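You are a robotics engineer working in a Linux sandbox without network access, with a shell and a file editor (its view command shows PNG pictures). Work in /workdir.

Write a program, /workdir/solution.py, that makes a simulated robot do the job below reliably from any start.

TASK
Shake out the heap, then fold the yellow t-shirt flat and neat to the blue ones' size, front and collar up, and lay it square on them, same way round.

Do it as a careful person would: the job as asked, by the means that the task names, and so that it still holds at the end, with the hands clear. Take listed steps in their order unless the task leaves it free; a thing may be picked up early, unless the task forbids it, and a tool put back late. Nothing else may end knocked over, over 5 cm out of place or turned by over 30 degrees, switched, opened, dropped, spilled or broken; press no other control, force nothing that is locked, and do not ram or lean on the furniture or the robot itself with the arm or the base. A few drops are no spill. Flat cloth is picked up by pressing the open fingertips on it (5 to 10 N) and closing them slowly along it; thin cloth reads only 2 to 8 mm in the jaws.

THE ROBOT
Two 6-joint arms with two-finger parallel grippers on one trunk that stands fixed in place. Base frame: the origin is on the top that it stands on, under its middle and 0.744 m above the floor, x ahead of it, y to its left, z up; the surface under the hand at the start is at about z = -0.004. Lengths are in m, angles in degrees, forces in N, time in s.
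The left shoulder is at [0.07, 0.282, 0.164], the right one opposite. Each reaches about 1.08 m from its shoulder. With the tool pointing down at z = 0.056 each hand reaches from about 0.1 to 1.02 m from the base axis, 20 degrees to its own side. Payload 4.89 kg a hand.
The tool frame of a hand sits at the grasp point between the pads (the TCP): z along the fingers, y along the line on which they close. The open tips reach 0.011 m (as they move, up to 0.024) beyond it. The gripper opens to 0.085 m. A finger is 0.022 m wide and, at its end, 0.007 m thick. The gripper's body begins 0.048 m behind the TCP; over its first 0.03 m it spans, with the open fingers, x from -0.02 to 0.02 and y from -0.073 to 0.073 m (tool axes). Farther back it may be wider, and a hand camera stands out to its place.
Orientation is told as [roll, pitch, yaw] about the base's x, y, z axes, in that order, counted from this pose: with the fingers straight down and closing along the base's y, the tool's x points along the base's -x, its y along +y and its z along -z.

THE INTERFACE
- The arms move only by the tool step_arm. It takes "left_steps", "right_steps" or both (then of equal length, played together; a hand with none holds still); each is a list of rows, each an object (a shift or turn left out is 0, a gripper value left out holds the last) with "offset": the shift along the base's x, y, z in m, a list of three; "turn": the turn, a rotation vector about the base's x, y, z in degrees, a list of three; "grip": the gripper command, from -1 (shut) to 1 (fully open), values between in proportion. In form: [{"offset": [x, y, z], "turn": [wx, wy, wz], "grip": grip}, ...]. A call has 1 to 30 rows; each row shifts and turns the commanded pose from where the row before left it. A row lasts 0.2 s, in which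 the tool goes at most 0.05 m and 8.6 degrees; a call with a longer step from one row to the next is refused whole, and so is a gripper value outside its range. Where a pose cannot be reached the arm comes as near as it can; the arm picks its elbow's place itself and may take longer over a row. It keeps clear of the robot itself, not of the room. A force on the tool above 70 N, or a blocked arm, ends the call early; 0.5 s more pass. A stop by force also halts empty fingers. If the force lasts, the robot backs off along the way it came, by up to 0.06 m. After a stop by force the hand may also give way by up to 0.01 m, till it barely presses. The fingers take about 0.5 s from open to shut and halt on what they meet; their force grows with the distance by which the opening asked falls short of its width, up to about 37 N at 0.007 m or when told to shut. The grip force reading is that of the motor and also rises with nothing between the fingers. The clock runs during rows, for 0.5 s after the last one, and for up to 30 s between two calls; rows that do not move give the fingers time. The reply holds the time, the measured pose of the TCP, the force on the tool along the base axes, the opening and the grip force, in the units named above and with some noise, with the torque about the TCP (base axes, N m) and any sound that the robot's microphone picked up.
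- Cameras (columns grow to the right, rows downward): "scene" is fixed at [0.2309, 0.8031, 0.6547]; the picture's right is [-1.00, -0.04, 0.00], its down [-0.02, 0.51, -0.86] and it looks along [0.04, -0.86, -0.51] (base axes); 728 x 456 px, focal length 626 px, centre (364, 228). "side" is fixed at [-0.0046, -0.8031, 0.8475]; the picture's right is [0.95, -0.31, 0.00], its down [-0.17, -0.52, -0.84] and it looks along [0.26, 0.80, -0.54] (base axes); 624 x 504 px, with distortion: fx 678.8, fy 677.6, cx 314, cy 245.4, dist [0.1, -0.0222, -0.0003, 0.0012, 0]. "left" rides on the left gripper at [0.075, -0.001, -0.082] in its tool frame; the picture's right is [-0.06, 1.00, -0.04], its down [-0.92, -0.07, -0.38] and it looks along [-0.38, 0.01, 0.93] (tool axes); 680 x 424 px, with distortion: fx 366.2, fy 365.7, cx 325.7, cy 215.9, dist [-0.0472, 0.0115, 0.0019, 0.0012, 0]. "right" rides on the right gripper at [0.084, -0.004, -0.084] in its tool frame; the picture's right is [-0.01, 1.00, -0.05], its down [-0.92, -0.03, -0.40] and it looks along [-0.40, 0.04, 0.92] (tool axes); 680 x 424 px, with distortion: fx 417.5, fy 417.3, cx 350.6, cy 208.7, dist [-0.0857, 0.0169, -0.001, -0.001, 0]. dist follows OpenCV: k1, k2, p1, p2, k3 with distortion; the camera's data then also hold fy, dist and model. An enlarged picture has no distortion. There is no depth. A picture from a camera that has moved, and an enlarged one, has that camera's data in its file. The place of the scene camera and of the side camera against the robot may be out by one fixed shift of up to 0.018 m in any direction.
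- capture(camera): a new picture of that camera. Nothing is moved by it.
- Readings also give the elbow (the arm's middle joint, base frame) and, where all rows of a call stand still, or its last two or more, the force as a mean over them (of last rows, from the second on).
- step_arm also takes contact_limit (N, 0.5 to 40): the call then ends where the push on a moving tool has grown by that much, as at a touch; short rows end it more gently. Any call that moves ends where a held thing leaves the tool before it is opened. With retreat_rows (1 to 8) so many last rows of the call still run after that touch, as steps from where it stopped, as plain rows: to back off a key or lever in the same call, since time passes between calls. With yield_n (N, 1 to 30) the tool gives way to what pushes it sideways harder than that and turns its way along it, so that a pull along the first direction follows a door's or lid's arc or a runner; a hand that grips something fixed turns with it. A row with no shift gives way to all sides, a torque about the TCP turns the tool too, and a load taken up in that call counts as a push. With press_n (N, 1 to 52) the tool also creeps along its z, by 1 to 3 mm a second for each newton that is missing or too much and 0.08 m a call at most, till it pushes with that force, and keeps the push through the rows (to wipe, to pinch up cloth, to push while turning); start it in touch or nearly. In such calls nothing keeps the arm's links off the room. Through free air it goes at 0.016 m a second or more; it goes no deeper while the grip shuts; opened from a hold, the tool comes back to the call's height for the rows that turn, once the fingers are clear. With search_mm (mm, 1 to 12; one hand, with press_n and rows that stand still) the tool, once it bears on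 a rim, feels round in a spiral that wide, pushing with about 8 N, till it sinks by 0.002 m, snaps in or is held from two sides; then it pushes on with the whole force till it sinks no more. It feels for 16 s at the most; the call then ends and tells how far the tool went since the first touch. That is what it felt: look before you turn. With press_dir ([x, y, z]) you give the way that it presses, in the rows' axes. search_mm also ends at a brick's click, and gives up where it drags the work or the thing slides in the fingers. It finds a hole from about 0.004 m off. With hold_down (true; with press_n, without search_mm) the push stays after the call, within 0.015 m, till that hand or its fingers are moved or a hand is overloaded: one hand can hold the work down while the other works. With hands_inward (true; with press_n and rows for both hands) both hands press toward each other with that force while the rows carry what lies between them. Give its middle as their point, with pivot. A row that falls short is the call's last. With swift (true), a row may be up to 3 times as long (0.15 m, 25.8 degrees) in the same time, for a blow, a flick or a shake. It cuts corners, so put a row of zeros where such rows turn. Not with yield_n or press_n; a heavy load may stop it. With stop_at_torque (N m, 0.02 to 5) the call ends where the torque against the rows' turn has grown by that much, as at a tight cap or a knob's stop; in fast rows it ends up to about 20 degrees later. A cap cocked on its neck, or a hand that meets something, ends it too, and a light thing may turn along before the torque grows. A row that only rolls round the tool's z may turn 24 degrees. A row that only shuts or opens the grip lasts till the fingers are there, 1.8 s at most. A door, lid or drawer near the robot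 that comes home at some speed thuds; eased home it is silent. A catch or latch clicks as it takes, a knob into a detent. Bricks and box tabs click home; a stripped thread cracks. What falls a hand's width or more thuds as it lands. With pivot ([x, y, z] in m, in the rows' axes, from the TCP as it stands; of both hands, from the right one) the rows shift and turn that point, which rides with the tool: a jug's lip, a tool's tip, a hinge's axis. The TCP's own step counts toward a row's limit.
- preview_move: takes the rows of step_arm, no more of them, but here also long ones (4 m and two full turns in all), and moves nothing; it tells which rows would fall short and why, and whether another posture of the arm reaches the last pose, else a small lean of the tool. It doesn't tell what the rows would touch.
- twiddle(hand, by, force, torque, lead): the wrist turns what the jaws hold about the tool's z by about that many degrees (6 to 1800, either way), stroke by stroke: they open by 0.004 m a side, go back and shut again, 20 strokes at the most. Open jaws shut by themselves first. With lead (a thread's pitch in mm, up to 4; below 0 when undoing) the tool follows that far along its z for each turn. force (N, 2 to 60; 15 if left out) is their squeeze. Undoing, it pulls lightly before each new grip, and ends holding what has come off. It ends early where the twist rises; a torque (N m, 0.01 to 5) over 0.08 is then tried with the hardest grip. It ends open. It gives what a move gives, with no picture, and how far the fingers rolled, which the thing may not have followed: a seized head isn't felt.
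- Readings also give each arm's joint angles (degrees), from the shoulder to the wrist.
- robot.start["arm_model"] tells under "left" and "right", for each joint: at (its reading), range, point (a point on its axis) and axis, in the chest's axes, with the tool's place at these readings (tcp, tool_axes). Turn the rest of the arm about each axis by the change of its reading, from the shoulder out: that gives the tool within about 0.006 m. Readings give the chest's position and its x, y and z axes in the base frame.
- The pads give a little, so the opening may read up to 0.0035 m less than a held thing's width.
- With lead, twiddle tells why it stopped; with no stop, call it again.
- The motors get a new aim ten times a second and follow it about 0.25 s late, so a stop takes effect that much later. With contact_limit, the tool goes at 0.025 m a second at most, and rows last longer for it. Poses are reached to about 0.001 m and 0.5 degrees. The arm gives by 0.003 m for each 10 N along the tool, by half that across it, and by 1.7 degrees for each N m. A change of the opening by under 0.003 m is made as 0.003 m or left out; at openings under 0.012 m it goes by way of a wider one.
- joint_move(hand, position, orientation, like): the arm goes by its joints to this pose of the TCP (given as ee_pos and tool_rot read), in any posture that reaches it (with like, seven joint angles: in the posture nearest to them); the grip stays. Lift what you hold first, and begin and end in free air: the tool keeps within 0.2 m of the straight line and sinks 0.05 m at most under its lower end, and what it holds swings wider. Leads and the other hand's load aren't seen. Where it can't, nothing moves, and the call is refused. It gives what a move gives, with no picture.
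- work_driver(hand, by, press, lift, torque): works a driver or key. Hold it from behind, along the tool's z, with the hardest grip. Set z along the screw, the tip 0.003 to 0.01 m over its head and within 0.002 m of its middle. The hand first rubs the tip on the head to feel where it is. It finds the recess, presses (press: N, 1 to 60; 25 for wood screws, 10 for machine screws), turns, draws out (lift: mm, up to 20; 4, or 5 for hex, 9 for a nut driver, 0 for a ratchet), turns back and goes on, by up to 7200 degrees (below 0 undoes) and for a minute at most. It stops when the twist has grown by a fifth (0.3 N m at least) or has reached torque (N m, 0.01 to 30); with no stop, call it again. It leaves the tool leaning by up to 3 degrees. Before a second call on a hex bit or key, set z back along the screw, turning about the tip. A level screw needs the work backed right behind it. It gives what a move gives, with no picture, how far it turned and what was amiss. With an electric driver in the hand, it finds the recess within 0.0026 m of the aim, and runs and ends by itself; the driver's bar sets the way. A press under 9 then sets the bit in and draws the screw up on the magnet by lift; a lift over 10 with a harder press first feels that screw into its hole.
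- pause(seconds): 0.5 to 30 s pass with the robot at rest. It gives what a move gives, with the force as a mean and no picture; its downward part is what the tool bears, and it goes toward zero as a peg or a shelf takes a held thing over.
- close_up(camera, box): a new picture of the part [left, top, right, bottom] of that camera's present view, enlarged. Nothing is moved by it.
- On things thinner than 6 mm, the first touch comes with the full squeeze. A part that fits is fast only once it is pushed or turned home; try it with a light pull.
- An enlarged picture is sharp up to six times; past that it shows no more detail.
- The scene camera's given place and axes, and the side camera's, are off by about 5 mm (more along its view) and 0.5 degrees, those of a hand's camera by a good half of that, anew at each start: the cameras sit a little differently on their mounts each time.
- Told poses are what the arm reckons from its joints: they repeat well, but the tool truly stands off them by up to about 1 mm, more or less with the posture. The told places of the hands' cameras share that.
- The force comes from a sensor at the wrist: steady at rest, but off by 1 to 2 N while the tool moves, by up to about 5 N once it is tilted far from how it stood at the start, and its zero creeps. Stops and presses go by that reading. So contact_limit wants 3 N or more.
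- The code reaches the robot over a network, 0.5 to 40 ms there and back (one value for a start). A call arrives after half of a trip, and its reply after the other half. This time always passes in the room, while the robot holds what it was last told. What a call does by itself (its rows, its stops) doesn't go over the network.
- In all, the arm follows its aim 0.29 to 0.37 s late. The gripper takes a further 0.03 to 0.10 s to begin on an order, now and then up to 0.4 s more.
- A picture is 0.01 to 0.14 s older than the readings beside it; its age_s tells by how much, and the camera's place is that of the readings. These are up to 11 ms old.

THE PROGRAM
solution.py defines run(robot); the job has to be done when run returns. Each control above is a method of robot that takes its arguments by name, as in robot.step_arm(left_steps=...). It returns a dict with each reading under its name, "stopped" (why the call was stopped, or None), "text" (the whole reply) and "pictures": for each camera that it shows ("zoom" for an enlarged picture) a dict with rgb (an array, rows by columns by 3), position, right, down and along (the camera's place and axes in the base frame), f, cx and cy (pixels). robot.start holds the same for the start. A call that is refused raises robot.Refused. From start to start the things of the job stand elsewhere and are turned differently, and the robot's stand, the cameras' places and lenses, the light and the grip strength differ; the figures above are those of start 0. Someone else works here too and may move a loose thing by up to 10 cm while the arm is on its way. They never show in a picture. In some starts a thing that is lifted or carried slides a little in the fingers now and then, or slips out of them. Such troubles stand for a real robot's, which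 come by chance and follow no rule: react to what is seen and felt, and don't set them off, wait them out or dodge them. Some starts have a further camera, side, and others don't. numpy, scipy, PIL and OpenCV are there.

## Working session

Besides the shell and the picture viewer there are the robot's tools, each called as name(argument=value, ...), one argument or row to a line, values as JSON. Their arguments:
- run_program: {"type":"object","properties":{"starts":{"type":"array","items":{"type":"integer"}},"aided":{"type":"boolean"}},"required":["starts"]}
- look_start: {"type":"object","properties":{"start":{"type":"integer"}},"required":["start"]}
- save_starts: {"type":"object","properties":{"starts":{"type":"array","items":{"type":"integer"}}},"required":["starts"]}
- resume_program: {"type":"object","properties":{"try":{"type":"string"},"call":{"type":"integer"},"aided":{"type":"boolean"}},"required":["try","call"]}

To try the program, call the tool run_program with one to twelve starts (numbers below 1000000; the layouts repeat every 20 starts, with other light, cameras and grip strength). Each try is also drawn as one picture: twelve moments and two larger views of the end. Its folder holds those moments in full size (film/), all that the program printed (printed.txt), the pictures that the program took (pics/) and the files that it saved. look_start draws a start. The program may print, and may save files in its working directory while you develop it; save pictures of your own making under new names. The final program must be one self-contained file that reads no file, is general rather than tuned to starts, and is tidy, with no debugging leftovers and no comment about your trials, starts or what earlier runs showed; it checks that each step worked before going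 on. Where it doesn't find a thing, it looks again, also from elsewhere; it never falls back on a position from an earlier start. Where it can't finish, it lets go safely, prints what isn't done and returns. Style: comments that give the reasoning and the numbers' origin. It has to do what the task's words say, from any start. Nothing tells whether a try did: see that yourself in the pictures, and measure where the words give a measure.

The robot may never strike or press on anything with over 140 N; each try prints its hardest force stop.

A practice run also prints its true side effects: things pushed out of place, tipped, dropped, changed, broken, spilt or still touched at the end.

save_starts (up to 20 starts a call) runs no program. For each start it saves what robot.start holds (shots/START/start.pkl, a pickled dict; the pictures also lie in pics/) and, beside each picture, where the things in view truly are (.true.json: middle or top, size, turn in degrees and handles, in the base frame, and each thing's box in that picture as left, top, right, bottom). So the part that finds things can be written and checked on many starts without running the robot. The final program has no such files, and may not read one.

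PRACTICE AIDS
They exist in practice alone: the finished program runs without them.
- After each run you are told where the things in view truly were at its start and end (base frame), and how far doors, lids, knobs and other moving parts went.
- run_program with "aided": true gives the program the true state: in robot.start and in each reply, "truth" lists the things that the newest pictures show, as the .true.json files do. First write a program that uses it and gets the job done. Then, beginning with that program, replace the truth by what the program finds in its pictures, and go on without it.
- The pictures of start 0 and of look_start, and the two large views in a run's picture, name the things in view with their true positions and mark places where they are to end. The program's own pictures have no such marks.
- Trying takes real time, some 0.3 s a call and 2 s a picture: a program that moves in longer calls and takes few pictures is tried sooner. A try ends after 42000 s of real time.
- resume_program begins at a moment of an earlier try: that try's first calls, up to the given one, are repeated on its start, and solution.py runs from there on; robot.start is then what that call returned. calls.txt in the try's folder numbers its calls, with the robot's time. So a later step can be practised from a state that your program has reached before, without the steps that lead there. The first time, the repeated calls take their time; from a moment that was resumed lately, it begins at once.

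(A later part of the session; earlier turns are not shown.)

```bash
cd /workdir && cat src/55_plan.py src/57_look.py src/60_hands.py
```

```text
# ---------------------------------------------------------------------------- planning a move with cloth
# A "track" lists the poses of one pair of fingertips during a move: open on the cloth, shut, along
# the way, where they let go, and where they have stroked the cloth flat. The planner picks the hand
# for each track, which way round it grips, and the lean at each step that is nearest to the track's
# and keeps the arms clear. It adds a pose drawn back from the cloth at both ends.
LEANS = np.array([lean for lean in itertools.product((0, -10, 10, -19, 19, -31, 31, -45, 45, -60, 60), repeat=2)
                  if math.hypot(*lean) <= 60], float)  # sideways, and toward the outer finger
# With this much more yaw, leaning toward a finger turns the hand just about the rim that it holds.
LEAN_YAWS = -2 * np.degrees(np.arctan(np.tan(np.radians(LEANS) / 2).prod(1)))
LEAN_CHANGES = ((LEANS[:, None] - LEANS) ** 2).sum(-1) / 40 ** 2
# Hands that are close together keep their sideways lean, or they would fan out the layers they hold.
ROLL_CHANGES = np.abs(LEANS[:, None, 0] - LEANS[:, 0]) / 3
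# Both fingertips have to be near the table to pinch, so the hand may hardly lean along its jaws:
# least of all inward, which lifts the outer finger over the lowest layers of cloth.
PINCH_COSTS = np.where((LEANS[:, 1] >= -10) & (LEANS[:, 1] < 20) & (np.abs(LEANS[:, 0]) < 35),
                       np.maximum(LEANS[:, 1] / 10, -LEANS[:, 1] / 2) ** 2 + (LEANS[:, 0] / 22) ** 4, np.inf)
MARGIN = 0.006  # kept at a track's poses, so that the ways between them are clear too
SHUT_REACH = tip_reach(0.0)
RELEASE = 0.022  # the opening that frees the cloth without disturbing it
Plan = collections.namedtuple("Plan", "cost hands stances")
# For each lean: a step's own cost, the least cost from there to the track's end, poses and balls.
Step = collections.namedtuple("Step", "costs to_go poses balls")


def from_tips(tips, openings=0.0):
    """TCP poses that bring the fingertips, with their lowest corner, to these poses."""
    poses = np.array(tips, float)
    axes = tool_axes(poses)
    poses[..., :3] -= SHUT_REACH * axes[..., 2]
    poses[..., 2] += 0.011 * np.abs(axes[..., 2, 0]) + (0.007 + openings / 2) * np.abs(axes[..., 2, 1])
    return poses


def steps_of(room, hand, track, turn, pinches, opening, changes):
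    """The Steps of a track with the grip turned so far, or None if one of them can't be taken."""
    openings = np.full(len(track) + 1 + pinches, opening)
    openings[:2] += 2 * np.linalg.norm(track[1, :2] - track[0, :2]) * pinches
    openings[-2:] = RELEASE
    track = np.vstack([track[:int(pinches)], track, track[-1:]])
    tips = np.tile(track, (len(LEANS), 1, 1))
    tips[..., 3] += turn + LEAN_YAWS[:, None]
    sideways = direction(track[:, 3])
    tips[..., 4:] = LEANS[:, None, :1] * sideways + LEANS[:, None, 1:] * perp(sideways)
    misses = ((tips[..., 4:] - track[:, 4:]) ** 2).sum(-1) / 30 ** 2
    poses = from_tips(tips, openings)
    for end in (0, -1) if pinches else (-1,):
        poses[:, end, :3] += 0.02 * UP - 0.03 * tool_axes(poses[:, end])[..., 2]
    balls, gaps = room.arm_clearance(hand, poses.reshape(-1, 6))
    balls, costs = balls.reshape(*misses.shape, -1, 3), np.where(gaps.reshape(misses.shape) >= MARGIN, misses, np.inf)
    costs[:, 0] += PINCH_COSTS if pinches else 0
    steps = []
    # The lean stays the same from coming down to shutting, and from letting go to drawing back.
    for part in np.split(np.arange(len(track)), range(3 if pinches else 1, len(track) - 2))[::-1]:
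        own, later = costs[:, part].sum(1), (changes + steps[0].to_go).min(1) if steps else 0.0
        steps.insert(0, Step(own, own + later, poses[:, part], balls[:, part]))
    return steps if np.isfinite(steps[0].to_go.min()) else None


def pair_up(room, left_steps, right_steps, changes, limit):
    """Cheap leans that keep the arms apart, found step by step: (cost, stances), or None."""
    total, stances, before = 0.0, [], None
    for left, right in zip(left_steps, right_steps):
        so_far = total + (changes[before[0]][:, None] + changes[before[1]] if before else 0 * changes)
        costs = so_far + left.to_go[:, None] + right.to_go
        order = np.argsort(costs, axis=None)[:(costs < limit).sum()]

        def apart():
            for batch in np.split(order, [1, 40, 250, 800]):
                i, j = np.unravel_index(batch, costs.shape)
                clear = arms_gap(left.balls[i], right.balls[j]).min(1) >= MARGIN
                yield from list(zip(i[clear], j[clear]))[:16:2]

        for before in apart():
            part = np.stack([left.poses[before[0]], right.poses[before[1]]], 1)
            if not stances or room.is_free([stances[-1], part[0]]):
                break
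        else:
            return None
        total = so_far[before] + left.costs[before[0]] + right.costs[before[1]]
        stances += list(part)
    return total, np.array(stances)


def resting_poses(room, hand, now):
    """Where an idle hand may wait, the nearest first."""
    poses = np.vstack([RESTS[hand], now]) if now[2] > 0.15 else RESTS[hand]
    poses = poses[room.arm_clearance(hand, poses)[1] >= MARGIN]
    return poses[np.argsort(np.linalg.norm(poses[:, :3] - now[:3], axis=1))]


def with_idle_hand(room, hand, poses, stance, gap=0.08):
    """Stances for one hand's poses, with the other hand waiting well out of the way; or None."""
    idle = OTHER[hand]
    way = blend([poses[0], *poses], (0.05, 15.0))
    balls = arm_balls(hand, way)[0]
    for rest in resting_poses(room, idle, by_hand(stance)[idle]):
        rest_balls = arm_balls(idle, rest)[0]
        over_cloth = np.linalg.norm(rest_balls[0, FRONT, None, :2] - way[:, :2], axis=-1).min() < 0.2
        if not over_cloth and arms_gap(balls, rest_balls).min() >= MARGIN and \
                ball_gap(balls, BALL_RADII, rest_balls[:, FRONT], BALL_RADII[FRONT] + gap).min() >= 0:
            return np.array([[p if h == hand else rest for h in HANDS] for p in poses])
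    return None


def plan_tracks(room, tracks, stance, holders=None, limit=np.inf, opening=0.0):
    """The cheapest Plan under the limit, or None. The tracks begin with a pinch, unless the holders
    grip the cloth already, or the fingers keep an opening."""
    best, tracks, pinches = None, np.array(tracks), not (holders or opening)
    # No finger may come down on the pile or the robot's feet. Within 3.5 cm, their links may nudge the pile.
    fingers = np.concatenate([2 * tracks[:, :1] - tracks[:, 1:2], tracks], 1)
    gaps = np.where(fingers[..., 2] < room.table_z + PILE_HEIGHT, sample(room.space, fingers[..., :2]), np.inf)
    if gaps[:, :3].min() < 0.012:
        return None
    crowding = (max(0.035 - gaps.min(), 0) / 0.01) ** 2
    limit -= crowding
    changes = LEAN_CHANGES + ROLL_CHANGES * (0 < np.linalg.norm(tracks[0, 1, :2] - tracks[-1, 1, :2]) < 0.2)
    for hands in [holders] if holders else itertools.permutations(HANDS, len(tracks)):
        ways = {}
        for hand, track in zip(hands, tracks):
            if holders:
                turns = [180.0 * round((by_hand(stance)[hand][3] - track[0, 3]) / 180)]
            else:
                middle = 180.0 * math.floor((heading(track[0, :2] - BASE[hand][:2]) - track[:, 3].mean()) / 180)
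                turns = [middle, middle + 180] if all(ways.values()) else []
            ways[hand] = list(filter(None, (steps_of(room, hand, track, turn, pinches, opening, changes) for turn in turns)))
        for chosen in itertools.product(*(ways[hand] for hand in HANDS if hand in ways)):
            cost = sum(steps[0].to_go.min() for steps in chosen)
            if cost >= limit:
                continue
            if len(chosen) == 2:
                cost, stances = pair_up(room, *chosen, changes, limit) or (np.inf, None)
            else:
                poses = np.vstack([step.poses[step.to_go.argmin()] for step in chosen[0]])
                stances = with_idle_hand(room, hands[0], poses, stance)
            if stances is not None and (len(chosen) == 2 or room.is_free(stances)):
                best, limit = Plan(cost + crowding, tuple(hands), stances), cost
    return best


def plan_near(room, tracks, stance):
    """A Plan for the tracks, or else for tracks up to 8 mm beside them, which take the cloth just
    as far by another spot; or None."""
    for distance in np.linspace(0, 0.008, 25):
        shifted = np.array(tracks)
        shifted[..., :2] += distance * direction(shifted[..., 3] + RANDOM.uniform(0, 360, (len(tracks), 1)))
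        plan = plan_tracks(room, shifted, stance)
        if plan:
            return plan
    return None


# ---------------------------------------------------------------------------- where to look from

class HandCamera:
    """Foresees a hand camera's view from one of its pictures and the hand's pose at that time."""

    def __init__(self, picture, then):
        self.picture = picture
        self.place = (picture["position"] - then[:3]) @ tool_axes(then)
        self.axes = {name: picture[name] @ tool_axes(then) for name in ("right", "down", "along")}

    def at(self, tool):
        axes = tool_axes(tool)
        return dict(self.picture, position=tool[:3] + axes @ self.place,
                    **{name: axes @ axis for name, axis in self.axes.items()})

    def aimed(self, eyes, target, yaws):
        """The hand's poses that put the camera at these places. The fingers cover the picture's
        lower corners, so the target goes a little above its middle."""
        middle = unit(self.axes["along"] - 0.1 * self.axes["down"])
        poses = np.zeros((len(eyes), 6))
        poses[:, 3] = yaws
        for _ in range(6):
            poses[:, 4:] -= perp(np.degrees(np.cross(tool_axes(poses) @ middle, unit(target - eyes))))
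        poses[:, :3] = eyes - tool_axes(poses) @ self.place
        return poses


def plan_look(room, cameras, stance, area):
    """The hand and the stance that show the most of a polygon on the table, from nearly above."""
    rim = rim_points(area)[0]
    points = np.c_[rim, np.zeros(len(rim))]
    target = (points.min(0) + points.max(0)) / 2
    shifts = np.arange(-0.2, 0.21, 0.1)
    choices = np.array(list(itertools.product(shifts, shifts, (0.48, 0.56, 0.64, 0.72, 0.8), range(-150, 151, 30))))
    eyes, options = target + choices[:, :3], []
    # A second look from where a camera stands already would only repeat the mistakes of the first.
    present = [cameras[hand].at(now)["position"] for hand, now in by_hand(stance).items()]
    repeats = np.linalg.norm((eyes[:, None] - present) * [1, 1, 0.45], axis=-1).min(1) < 0.12
    for hand, camera in cameras.items():
        poses = camera.aimed(eyes, target, choices[:, 3])
        change = poses - by_hand(stance)[hand]
        costs = (np.linalg.norm(choices[:, :2], axis=1) + 0.6 * choices[:, 2] + repeats
                 + 0.15 * np.linalg.norm(change[:, :2], axis=1) + np.abs(change[:, 3]) / 900)
        options += [(costs[i], hand, poses[i]) for i in np.flatnonzero(room.arm_clearance(hand, poses)[1] > 0.015)]
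    best = (np.inf, None, None)
    for cost, hand, tool in sorted(options, key=lambda option: option[0])[:500]:
        if cost >= best[0]:
            break
        picture = cameras[hand].at(tool)
        pixels = project(picture, points).astype(np.float32)[None]

        def total(hidden):
            return cost + 20 * (1 - cv2.remap(np.uint8(~hidden), pixels, None, cv2.INTER_NEAREST).mean())

        if total(hidden_by_fingers(picture, tool)) < best[0]:
            stances = with_idle_hand(room, hand, [tool], stance, 0.15)
            if stances is not None:
                option = (total(hidden_by_robot(picture, hand, by_hand(stances[0]))), hand, stances[0])
                best = min(best, option, key=lambda one: one[0])
    return best[1:]


def plan_half_turn(room, camera, hand, stance, xy):
    """Two stances that turn a camera half round on a spot nearly above xy; or None."""
    shifts = np.arange(-0.15, 0.16, 0.05)
    choices = np.array(list(itertools.product(shifts, shifts, [0.0], range(-240, 61, 30))))
    targets = np.append(xy, 0) + choices[:, :3]
    pairs = np.stack([camera.aimed(targets + 0.54 * UP, targets, choices[:, 3] + turn) for turn in (0, 180)], 1)
    free = (room.arm_clearance(hand, pairs.reshape(-1, 6))[1] > 0.015).reshape(-1, 2).all(1)
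    order = np.argsort(np.linalg.norm(choices[:, :2], axis=1) + np.abs(choices[:, 3] + 90) / 900)
    options = (with_idle_hand(room, hand, pair, stance) for pair in pairs[order[free[order]]])
    return next((stances for stances in options if stances is not None), None)

# ---------------------------------------------------------------------------- handling cloth
GIVE = 0.0003  # how far the arm gives along the tool for each newton


def backed_off(stance, hands, back, up=0.0):
    """The stance with these hands drawn back along their fingers, and raised."""
    stance = np.array(stance)
    for i in map(HANDS.index, hands):
        stance[i, :3] += up * UP - back * tool_axes(stance[i])[:, 2]
    return stance


class Hands(Arms):
    """The moves that all steps are made of."""

    room = None

    def travel(self, goal, floor=0.16, openings=None):
        route = find_route(self.room, self.stance, goal, self.room.table_z + floor)
        # Swift rows cut corners, so each corner is given twice, which makes a row of rest.
        self.play(blend([route[0], *np.repeat(route[1:-1], 2, 0), route[-1]], TRAVEL_ROW), openings, swift=True)

    def follow(self, stances, row=PLAIN_ROW, openings=None):
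        swift = {"swift": True} if row[0] > PLAIN_ROW[0] or row[1] > PLAIN_ROW[1] else {}
        self.play(blend([self.stance, *stances], row), openings, **swift)

    def holds_cloth(self, hand, thickness=0.0005):
        return thickness < self.opening(hand) < 0.018

    def pinch(self, plan, floor=0.11, thickness=0.0005):
        """The inner finger holds the cloth still while the outer one sweeps its rim up. For that
        the hand moves inward by half of what the fingers close. Tells whether each hand has caught
        that thickness of cloth; if not, they have let go again."""
        above, at, shut = plan.stances[:3].copy()
        wide = {hand: 2 * np.linalg.norm(by_hand(shut - at)[hand][:2]) + 0.004 for hand in plan.hands}
        self.travel(above, floor, wide)
        unloaded = self.upward_forces()
        # The tips should press with 5 to 8 N; much harder, they stick and jack the hand up as they close.
        for heights in ((0.022, 0.007, 0.0), [0.0], [0.0]):
            self.follow([backed_off(at, plan.hands, 0.0, up) for up in heights])
            forces = self.upward_forces() - unloaded
            lacking = np.minimum(np.clip(forces, 5, 8) - forces, 5) * np.isin(HANDS, plan.hands)
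            at[:, 2], shut[:, 2] = at[:, 2] - GIVE * lacking, shut[:, 2] - GIVE * lacking
            if -2 < lacking.min() and lacking.max() < 3:
                break
        # The last squeeze drives cloth under the fingertips, so the hand eases off the table for it.
        shares, rises = np.array([0.25, 0.5, 0.75, 1.0, 1.0]), (0, 0, 0, 0.002, 0.004)
        self.play([backed_off(at + (shut - at) * share, plan.hands, 0.0, up) for share, up in zip(shares, rises)],
                  {hand: wide[hand] * (1 - shares) for hand in plan.hands})
        if all(self.holds_cloth(hand, thickness) for hand in plan.hands):
            return True
        self.play([backed_off(shut + (at - shut) * share, plan.hands, 0.0, 0.004) for share in shares[:-1]],
                  {hand: wide[hand] * shares for hand in plan.hands})
        self.follow([above])
        return False

    def finish(self, plan, first, row, opening=RELEASE):
        """Follows the plan from this stance on, lets go, strokes the cloth flat and draws back."""
        self.follow(plan.stances[first:-2], row)
        self.follow(plan.stances[-3:], (0.025, 8.0), {hand: [max(RELEASE, opening / 2), opening] for hand in plan.hands})

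    def stroke(self, track):
        """Brushes the fingertips along a track, if a hand can get there."""
        plan = plan_tracks(self.room, [track], self.stance, opening=RELEASE)
        if plan:
            self.travel(plan.stances[0], 0.09, {plan.hands[0]: RELEASE})
            self.follow(plan.stances[1:], (0.03, 8.0))

    def shake(self):
        """Jerks the hands down and up, so that what clings together falls apart."""
        top = self.stance
        low = backed_off(top, filter(self.holds_cloth, HANDS), 0.0, -0.07)
        if self.room.is_free([top, low]):
            self.play([low, top] * 3, swift=True)

    def pull_taut(self):
        """Moves the hands apart until the cloth pulls, and gives the width at which it hangs straight."""
        def tips():
            return self.stance[:, :3] + SHUT_REACH * tool_axes(self.stance)[..., 2]

        apart = np.outer([1, -1], pose(unit(tips()[0] - tips()[1]), 0))
        way = self.stance + np.arange(1, 9)[:, None, None] * 0.005 * apart
        way = way[np.minimum.accumulate(self.room.clearance(by_hand(way))) > 0]
        self.play(way, contact_limit=3.0)
        return np.linalg.norm(tips()[0] - tips()[1]) - 0.015 * bool(self.reading["stopped"])

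    def let_go(self):
        """Sets down whatever is held, right where the hands are, and draws them back from it."""
        holders = np.array([self.holds_cloth(hand) for hand in HANDS])
        for height in (0.08, 0.16, 0.3) if holders.any() else ():
            low = self.stance.copy()
            low[holders & (low[:, 2] > height), 2] = height
            if self.room.is_free([self.stance, low]):
                self.follow([low])
                break
        shut = [hand for hand in HANDS if self.opening(hand) < 0.018]
        if shut:
            self.play([self.stance], {hand: 2 * RELEASE for hand in shut})
        down = [hand for hand, now in by_hand(self.stance).items() if now[2] < 0.1]
        if down:
            self.follow([backed_off(self.stance, down, 0.04, 0.03)])
```

```bash
cd /workdir && cat src/65_tracks.py src/67_places.py src/70_eyes.py
```

```text
# ---------------------------------------------------------------------------- the fingertips' tracks
# A Hold is a place on the cloth's rim, the direction out of the cloth there, how much cloth goes
# into the jaws, and how high over the table it lies.
Hold = collections.namedtuple("Hold", "rim out bite height", defaults=[0.0])
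BITE = 0.028  # leaves over a centimetre between the pads even if the rim is misjudged by as much
FOLD_BITE = 0.036
BULGE = 0.006  # how far the round of a side fold stands out beyond its line
TAPER = 0.007  # each side goes in this much farther at the hem, which flares out when the shirt is lifted
OVERLAP = 0.018  # the hem is laid so far beyond the collar; lifting the shirt rolls it back under it


def held_point(hold):
    return hold.rim - (hold.bite - 0.002) * hold.out


def pinch_poses(hold, table_z):
    """Open with the outer finger 2 cm off the cloth, then shut. 2 mm under the top make 5 to 10 N."""
    yaw, opening, top = heading(hold.out) - 90, hold.bite + 0.02, table_z + hold.height
    return [pose(held_point(hold) + (opening / 2 - 0.002) * hold.out, top - 0.002, yaw),
            pose(held_point(hold), top - 0.001, yaw)]


def fold_track(hold, point, inward, table_z, thickness, beneath=0.0):
    """Carries the rim in a low arc over a fold of this thickness that is to run through point, and onto
    what lies beneath. The fingers lean over so that the cloth in them falls the right way."""
    radius = (point - held_point(hold)) @ inward
    foot = held_point(hold) + radius * inward
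    track = pinch_poses(hold, table_z)
    landing = 1 - 0.6 * thickness / radius  # the round of the fold takes up some cloth
    for ahead, up, lean in ((-0.6, 0.55, 0), (0.1, 0.75, 15), (0.7 * landing, 0.4, 35), (landing, 0, 45)):
        track.append(pose(foot + ahead * radius * inward, table_z + thickness + up * radius, track[0][3], lean * inward))
    track[-1][2] += beneath
    return np.array(track + [track[-1] + pose(0.7 * hold.bite * inward, 0.003)])


def carrying_tracks(holds, table_z, ahead=None, stops=(), width=None):
    """Pinches at the holds, lifts them and carries them like a bar. On the way to the first stop it
    turns until the first hold is on the left of ahead; one hand alone turns its jaws that way.
    A stop gives the bar's middle, its height over the table, and how far the hands lean ahead."""
    points = np.array([held_point(hold) for hold in holds])
    start, offsets = points.mean(0), points - points.mean(0)
    way = [(start - 0.04 * np.mean([hold.out for hold in holds], 0), 0.15, 0.0, np.zeros(2))]
    if stops:
        if len(holds) == 2:
            turn = wrap(heading(perp(ahead)) - heading(offsets[0]))
        else:
            turn = wrap(heading(ahead) - heading(holds[0].out), 180)
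        way += [(start + share * (stops[0][0] - start), stops[0][1], share * turn, np.zeros(2)) for share in (0.33, 0.67)]
        way += [(middle, height, turn, lean * ahead) for middle, height, lean in stops]
    return np.array([pinch_poses(hold, table_z)
                     + [pose(placed(offset, middle, direction(turn)), table_z + height, heading(hold.out) - 90 + turn, lean)
                        for middle, height, turn, lean in way]
                     for hold, offset in zip(holds, offsets if width is None else unit(offsets) * width / 2)])


def laying_tracks(holds, hanging, end, ahead, table_z, width=None):
    """Lets the shirt hang free, then lays it down along a slope of 45 degrees that ends at end.
    The slope is 3 cm longer than the shirt, which draws out the end that touches first."""
    top, start = hanging + 0.05, end - (hanging + 0.03) * ahead
    stops = [(start, top, 0), ((start + end) / 2, top / 2, 15), (end, 0.012, 30), (end + 0.7 * BITE * ahead, 0.01, 30)]
    return carrying_tracks(holds, table_z, ahead, stops, width)


def side_fold_tracks(shirt, side, width, table_z, beneath, mask=None):
    """Folds one side in by its hem and by the outermost point of its sleeve. Without a mask, the
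    shirt is taken to lie just as its outline does; that serves to foresee the move."""
    out = side * perp(shirt.down)
    hem, sleeve = on_shirt(shirt, np.array([HEM - [0.02, 0], CUFF]) * [1, side])
    if mask is not None:
        rim = outline(mask)
        hem, sleeve = rim_near(mask, hem, out), rim_near(mask, rim[rim @ out > (rim @ out).max() - 0.012].mean(0), out)
    line = shirt.neck + (width / 2 - BULGE) * out
    return [fold_track(Hold(hem, out, BITE), line - TAPER * out, -out, table_z, 0.014),
            fold_track(Hold(sleeve, out, BITE), line, -out, table_z, 0.014, beneath)]


def cuff_track(shirt, side, width, top, tuck):
    """Strokes over a cuff that is turned back by tuck, on a sleeve that is folded in. The fingers rise
    toward the end, so that they leave the cuff behind."""
    out = side * perp(shirt.down)
    bend = on_shirt(shirt, [CUFF[0], 0]) + (width - 2 * BULGE - CUFF[1] * shirt.size + tuck) * out
    return [pose(bend + before * out, top + up, heading(out))
            for before, up in ((tuck + 0.015, 0.045), (tuck + 0.015, 0), (0.025, 0), (-0.035, 0.016))]


def end_holds(parcel, inset, bite, mask):
    """Holds inside both corners of the end away from the collar, equally far from the middle."""
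    ends = placed([[-parcel.length / 2, side * (parcel.width / 2 - inset)] for side in (1, -1)], parcel.middle, parcel.up)
    rims = ends if mask is None else [rim_near(mask, end, -parcel.up) for end in ends]
    return [Hold(rim, -parcel.up, np.clip(bite + (end - rim) @ parcel.up, 0.02, 0.06)) for rim, end in zip(rims, ends)]


def half_fold_tracks(strip, table_z, mask=None):
    """Folds the hem up to the collar, along the line through the middles of the strip's two halves."""
    if mask is not None:
        upper = (MAP_XY[mask] - strip.middle) @ strip.up > 0
        top, bottom = MAP_XY[mask][upper].mean(0, float), MAP_XY[mask][~upper].mean(0, float)
        up = unit(top - bottom)
        strip = strip._replace(middle=top + (strip.middle - top) @ up * up, up=up)
    line = strip.middle + (OVERLAP / 2 + 0.006) * strip.up  # the round takes up 12 mm of cloth
    return [fold_track(hold, line, strip.up, table_z, 0.022) for hold in end_holds(strip, 0.018 + TAPER, BITE, mask)]


def stacking_tracks(parcel, pile, table_z, mask=None):
    """Lifts the folded shirt by its fold and lays it down the other way up. The collar and the hem
    hang a little down the pile's side and are drawn up over its edge as the hands swing away from
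    there, which keeps the shirt taut."""
    holds, ahead = end_holds(parcel, 0.021, FOLD_BITE, mask), -pile.up
    hanging, edge = parcel.length - FOLD_BITE, pile.middle - parcel.length / 2 * ahead
    stops = [(edge - 0.03 * ahead, PILE_HEIGHT + hanging + 0.04, 0)]
    for angle, short, lean in ((-3, 0.015, 0), (30, 0.015, 15), (60, 0.007, 10), (85, -0.002, 0)):
        up, forward = (hanging - short) * direction(angle)
        stops.append((edge + forward * ahead, PILE_HEIGHT + up, lean))
    stops.append((stops[-1][0] + 0.7 * FOLD_BITE * ahead, PILE_HEIGHT + 0.012, 0))
    return carrying_tracks(holds, table_z, ahead, stops)


def patting_track(top, table_z):
    """Presses down the fold's round and the chest of the shirt on the pile, as thin as its eight layers."""
    spots = [(0.02 - top.length / 2, across) for across in (-0.055, 0, 0.055)] + [(0.01, 0.04), (0.01, -0.04)]
    track = [pose(spot, table_z + PILE_HEIGHT + up, heading(top.up))
             for spot in placed(spots, top.middle, top.up) for up in (0.045, 0.008, 0.008, 0.045)]
    return track + track[-1:]


# ---------------------------------------------------------------------------- where to lay the shirt
# The free table is hardly larger than the shirt, and both hands can work close together only in
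# some directions. So the shirt is always laid where the moves that follow are possible.
Place = collections.namedtuple("Place", "cost origin along")
LINE_LENGTH = 0.49  # the shirt's diagonal, less the bite: so far it hangs down from one corner
WORK_MIDDLE = np.array([0.38, 0.05])  # both hands reach there equally well
IMPOSSIBLE = 90.0  # the cost of a move without a plan; easy ones cost under 10


def rank_places(room, stance, footprint, moves, rounds=4, spread=60.0):
    """The Places for a footprint whose costs lie within spread of the best, in order. moves(origin, along)
    lists the tracks of the moves that are to follow. They are planned for the roomiest places of each
    direction, and in further rounds for places near the best ones."""
    rim = rim_points(np.array(footprint))[0][::2]
    middle = rim.mean(0)
    rings = np.vstack([rim - middle, 0.8 * (rim - middle)])

    def crowding(centres, turn):
        gaps = sample(room.space, centres[..., None, :] + placed(rings, 0, direction(turn))).min(-1)
        return ((np.maximum(0.05 - gaps, 0) / 0.02) ** 2 + (np.minimum(gaps, 0) / 0.006) ** 2
                + 3 * np.linalg.norm(centres - WORK_MIDDLE, axis=-1))

    def cost_of(spot, bound):
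        cost, along = crowding(spot[:2], spot[2]), direction(spot[2])
        for tracks in moves(placed(-middle, spot[:2], along), along):
            plan = cost < bound and plan_tracks(room, tracks, stance, limit=min(IMPOSSIBLE, bound - cost))
            cost += plan.cost if plan else IMPOSSIBLE
        return cost

    centres = MAP_XY[::20, ::20][room.space[::20, ::20] > 0.08].astype(float)
    roomiest = np.stack([np.insert(centres[np.argsort(crowding(centres, turn))], 2, turn, 1) for turn in range(0, 360, 15)], 1)
    spots, fresh, costs = roomiest[0], np.zeros((0, 3)), []
    scatter = np.array([0.025, 0.025, 7.0])  # about how closely the shirt can be laid
    for done in range(1, rounds + 1):
        spots = np.vstack([spots, roomiest[done % len(roomiest)], fresh])
        for spot in spots[len(costs):]:
            costs.append(cost_of(spot, min(costs, default=np.inf) + spread))
        # A place is only as good as its neighbours, since the shirt may land on any of them.
        near = np.exp(-((wrap(spots[:, None] - spots) / scatter) ** 2).sum(-1))
        means = near @ np.minimum(costs, min(costs) + IMPOSSIBLE) / near.sum(1)
        if means.min() < 6 * done:  # the harder the best place is, the longer the search goes on
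            break
        fresh = spots[np.argsort(means)[np.arange(24) ** 2 // 40]]
        fresh += scatter * RANDOM.normal(size=fresh.shape) * RANDOM.uniform(0.3, 1.2, (24, 1))
    return [Place(means[i], placed(-middle, spots[i, :2], direction(spots[i, 2])), direction(spots[i, 2]))
            for i in np.argsort(means) if costs[i] < min(costs) + spread]


def line_places(room, stance, pile):
    """For the shirt drawn out from one corner, which comes to lie at the origin."""
    def moves(origin, along):
        ends = [Hold(origin + 0.02 * along, along, BITE), Hold(origin - 0.46 * along, -along, BITE)]
        return [carrying_tracks(ends, room.table_z)]

    return rank_places(room, stance, [[0.06, 0], [-0.25, 0.09], [-0.52, 0.04], [-0.52, -0.04], [-0.25, -0.09]], moves)


def spread_places(room, stance, pile):
    """For the shirt laid down by two far corners, with the origin between them. Its hem or its
    shoulders come to lie at the other side; they are taken next."""
    def moves(origin, along):
        pairs = [[(-0.31, -0.14), (-0.31, 0.14)], [(-0.3, -0.01), (-0.13, 0.21)], [(-0.13, -0.21), (-0.3, 0.01)]]
        return [carrying_tracks([Hold(rim, perp(unit(pair[1] - pair[0])), BITE) for rim in pair], room.table_z)
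                for pair in placed(pairs, origin, along)]

    half = np.array([[0, 0.21], [-0.13, 0.22], [-0.32, 0.15]])
    return rank_places(room, stance, np.vstack([half, half[::-1] * [1, -1]]), moves)


def flat_places(room, stance, pile):
    """For the flat shirt that is to be taken up once more by its hem."""
    def moves(origin, along):
        return [carrying_tracks([Hold(rim, along, BITE) for rim in placed([HEM, HEM * [1, -1]], origin, along)], room.table_z)]

    return rank_places(room, stance, OUTLINE, moves)


def strip_of(shirt, width):
    """The Parcel that the flat shirt makes once its sides are folded in."""
    return Parcel(on_shirt(shirt, [HEM[0] / 2, 0]), -shirt.down, HEM[0] * shirt.size, width)


def halved(strip):
    """The Parcel that a strip makes once its hem is folded up. The round of the fold takes 2 mm off."""
    length = (strip.length + OVERLAP) / 2 - 0.002
    return strip._replace(middle=strip.middle + (strip.length / 2 + OVERLAP - length / 2) * strip.up, length=length)


def folding_moves(shirt, pile, table_z, mask=None):
    """The tracks of all moves from the flat shirt to the pile, as they are to be expected."""
    strip = strip_of(shirt, pile.width)
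    return [half_fold_tracks(strip, table_z), stacking_tracks(halved(strip), pile, table_z),
            *(side_fold_tracks(shirt, side, pile.width, table_z, 0.0, mask) for side in (1, -1))]


def folding_places(room, stance, pile):
    """For the flat shirt that is to be folded and stacked from there."""
    def moves(origin, along):
        return folding_moves(Shirt(origin, along, 1.0, None, None), pile, room.table_z)

    return rank_places(room, stance, OUTLINE, moves, 20, 30.0)


# ---------------------------------------------------------------------------- looking round

def hull_of(points, extra):
    """The convex polygon round these points, wider by extra all round."""
    points = cv2.convexHull(np.float32(points)) + extra * direction(np.arange(0, 360, 45))
    return cv2.convexHull(np.float32(points).reshape(-1, 2))[:, 0].astype(float)


class Observer(Hands):
    """Finds the table, the pile and the shirt with the hands' cameras."""

    def __init__(self, robot):
        super().__init__(robot)
        self.first_stance = self.stance
        self.cameras = {h: HandCamera(robot.start["pictures"][h], now) for h, now in by_hand(self.stance).items()}
        self.camera_errors = {hand: np.zeros(3) for hand in HANDS}  # from the told place to the true one, in tool axes
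        self.pile, self.pile_moved = None, False
        self.shirt_area = None  # points that span the place where the shirt should lie now

    def view_from(self, hand, stance, height=0.0):
        self.travel(stance, 0.12, {hand: FULL_OPEN})
        picture, poses = self.robot.capture(camera=hand)["pictures"][hand], by_hand(self.measured())
        place = picture["position"] + tool_axes(poses[hand]) @ self.camera_errors[hand]
        return View(dict(picture, position=place), hand, poses, self.room.table_z + height)

    def look(self, points, height=0.004, extra=0.035):
        """A View of the place that these points span, or None if no camera can be brought over it."""
        hand, stance = plan_look(self.room, self.cameras, self.stance, hull_of(points, extra))
        return hand and self.view_from(hand, stance, height)

    def calibrate(self, hand, xy):
        """A camera's error shifts all that it sees one way, and the other way once it is turned half round."""
        stances = plan_half_turn(self.room, self.cameras[hand], hand, self.stance, xy)
        if stances is not None:
            one, other = (self.view_from(hand, stance) for stance in stances)
            self.camera_errors[hand] += shift_between(one, other) / 2 @ tool_axes(one.poses[hand])[:2]

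    def search(self, what, find, expected, height):
        """Looks where a thing is expected, then over the whole table, until a view shows all of it."""
        areas = [[(x, y - 0.15), (x, y + 0.15), (x + 0.3, y)] for y in (0.0, -0.35, 0.35) for x in (0.03, 0.3)]
        for area in areas if expected is None else [expected] + areas:
            found = []
            while len(found) < 3:
                view = self.look(area, height, 0.035 + 0.015 * len(found))
                mask = view and find(view)
                if mask is None:
                    break
                area = outline(mask)
                if (sample(np.float32(grow(view.seen, -7) | grow(FEET, 20)), area) < 0.5).sum() < 8:
                    return view, mask
                found.append((view, mask))
            if found:
                return max(found, key=lambda sight: sight[1].sum())
        raise Failed(f"{what} is nowhere to be seen")

    def shirt_in(self, view):
        table = self.room.table(0.25) & view.seen
        table &= ~grow(grow(FEET, 6) & (blur(view.colours()[..., 2], 1.0) < 0.3), 3)  # bare metal isn't warm
        blue = find_blue(view, table)
        # The print on the yellow shirt has some blue too, but no patch of it is 5 cm across.
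        pile = blue & (grow(grow(blue, -12), 24) | polygon_mask(corners_of(self.pile, 0.03)))
        self.pile_moved |= area_of(pile & ~polygon_mask(corners_of(self.pile, 0.04))) > 0.001
        return find_shirt(view, table & ~grow(pile, 3), self.room.grain)

    def pile_in(self, view):
        mask = filled(largest_part(find_blue(view, self.room.table(0.3) & view.seen & ~FEET)))
        return mask if area_of(mask) > 0.01 else None  # far more than the blue in the print

    def find_the_shirt(self, height=0.004):
        view, mask = self.search("the yellow shirt", self.shirt_in, self.shirt_area, height)
        self.shirt_area = outline(mask)
        if self.pile_moved:
            self.find_the_pile()
            # As long as the shirt may hide a part of the pile, its new place isn't known for sure.
            self.pile_moved = (mask & polygon_mask(corners_of(self.pile, 0.01))).any()
        return view, mask

    def find_the_pile(self):
        expected = None if self.pile is None else corners_of(self.pile)
        self.pile = fit_pile(*self.search("the blue pile", self.pile_in, expected, PILE_HEIGHT))
        self.room.space = depth_inside(self.room.table() & ~FEET & ~polygon_mask(corners_of(self.pile)))

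    def find_the_table(self):
        """The wall shows in the hands' first pictures. A look into the far left corner confirms it,
        and shows where the table ends on the left."""
        views = [View(self.cameras[hand].picture, hand, by_hand(self.first_stance), 0.0) for hand in HANDS]
        normal, distance, length = find_table_edge(views, np.arange(-50, 50, 0.5))
        if length < 0.1:  # too little of it is in sight, so only the place of the hands is known to be free
            normal, distance = direction(0.0), self.first_stance[:, 0].max() + 0.1
        self.room = Room(normal, distance)
        corner = self.look(placed([[distance, 0.2], [distance, 0.6], [0.3, 0.6]], 0, normal), 0.0)
        views += [corner] if corner else []
        normal, distance, length = find_table_edge(views, np.arange(-50, 50, 0.5))
        if length >= 0.1:
            self.room = Room(normal, distance)
        _, distance, length = find_table_edge(views, [heading(self.room.grain)])
        if length >= 0.05:
            self.room.left_edge = max(self.room.left_edge, distance)

    def touch_the_table(self, shirt_mask):
        """Feels the table's height, at a bare spot near the shirt."""
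        bare = MAP_XY[::10, ::10][np.minimum(self.room.space, -depth_inside(shirt_mask))[::10, ::10] > 0.09]
        for spot in bare[np.argsort(np.linalg.norm(bare - WORK_MIDDLE, axis=1))]:
            hand = "left" if spot[1] > 0 else "right"
            # The stand's height varies by 1 cm, so the tips go from 1.6 cm over its level to as far under it.
            way = [pose(spot, tip_reach(0.04) + z, heading(spot - BASE[hand][:2])) for z in (0.04, 0.016, -0.016)]
            stances = with_idle_hand(self.room, hand, way, self.stance)
            if stances is not None and self.room.is_free(stances[:2], MARGIN):
                self.travel(stances[0], 0.16, {hand: 0.04})
                self.follow(stances[1:2])
                self.play(blend(stances[1:], (0.004, 1.0)), hands=[hand], contact_limit=4.0)
                if self.reading["stopped"]:
                    self.room.table_z = by_hand(self.stance)[hand][2] - tip_reach(0.04)
                    self.follow(stances[:1])
                    return
                self.follow(stances[:1])
        raise Failed("the table's top can't be felt")

    def survey(self):
        self.find_the_table()
        self.find_the_pile()
        self.touch_the_table(self.find_the_shirt()[1])
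        for hand in HANDS:
            self.calibrate(hand, self.shirt_area.mean(0))
```

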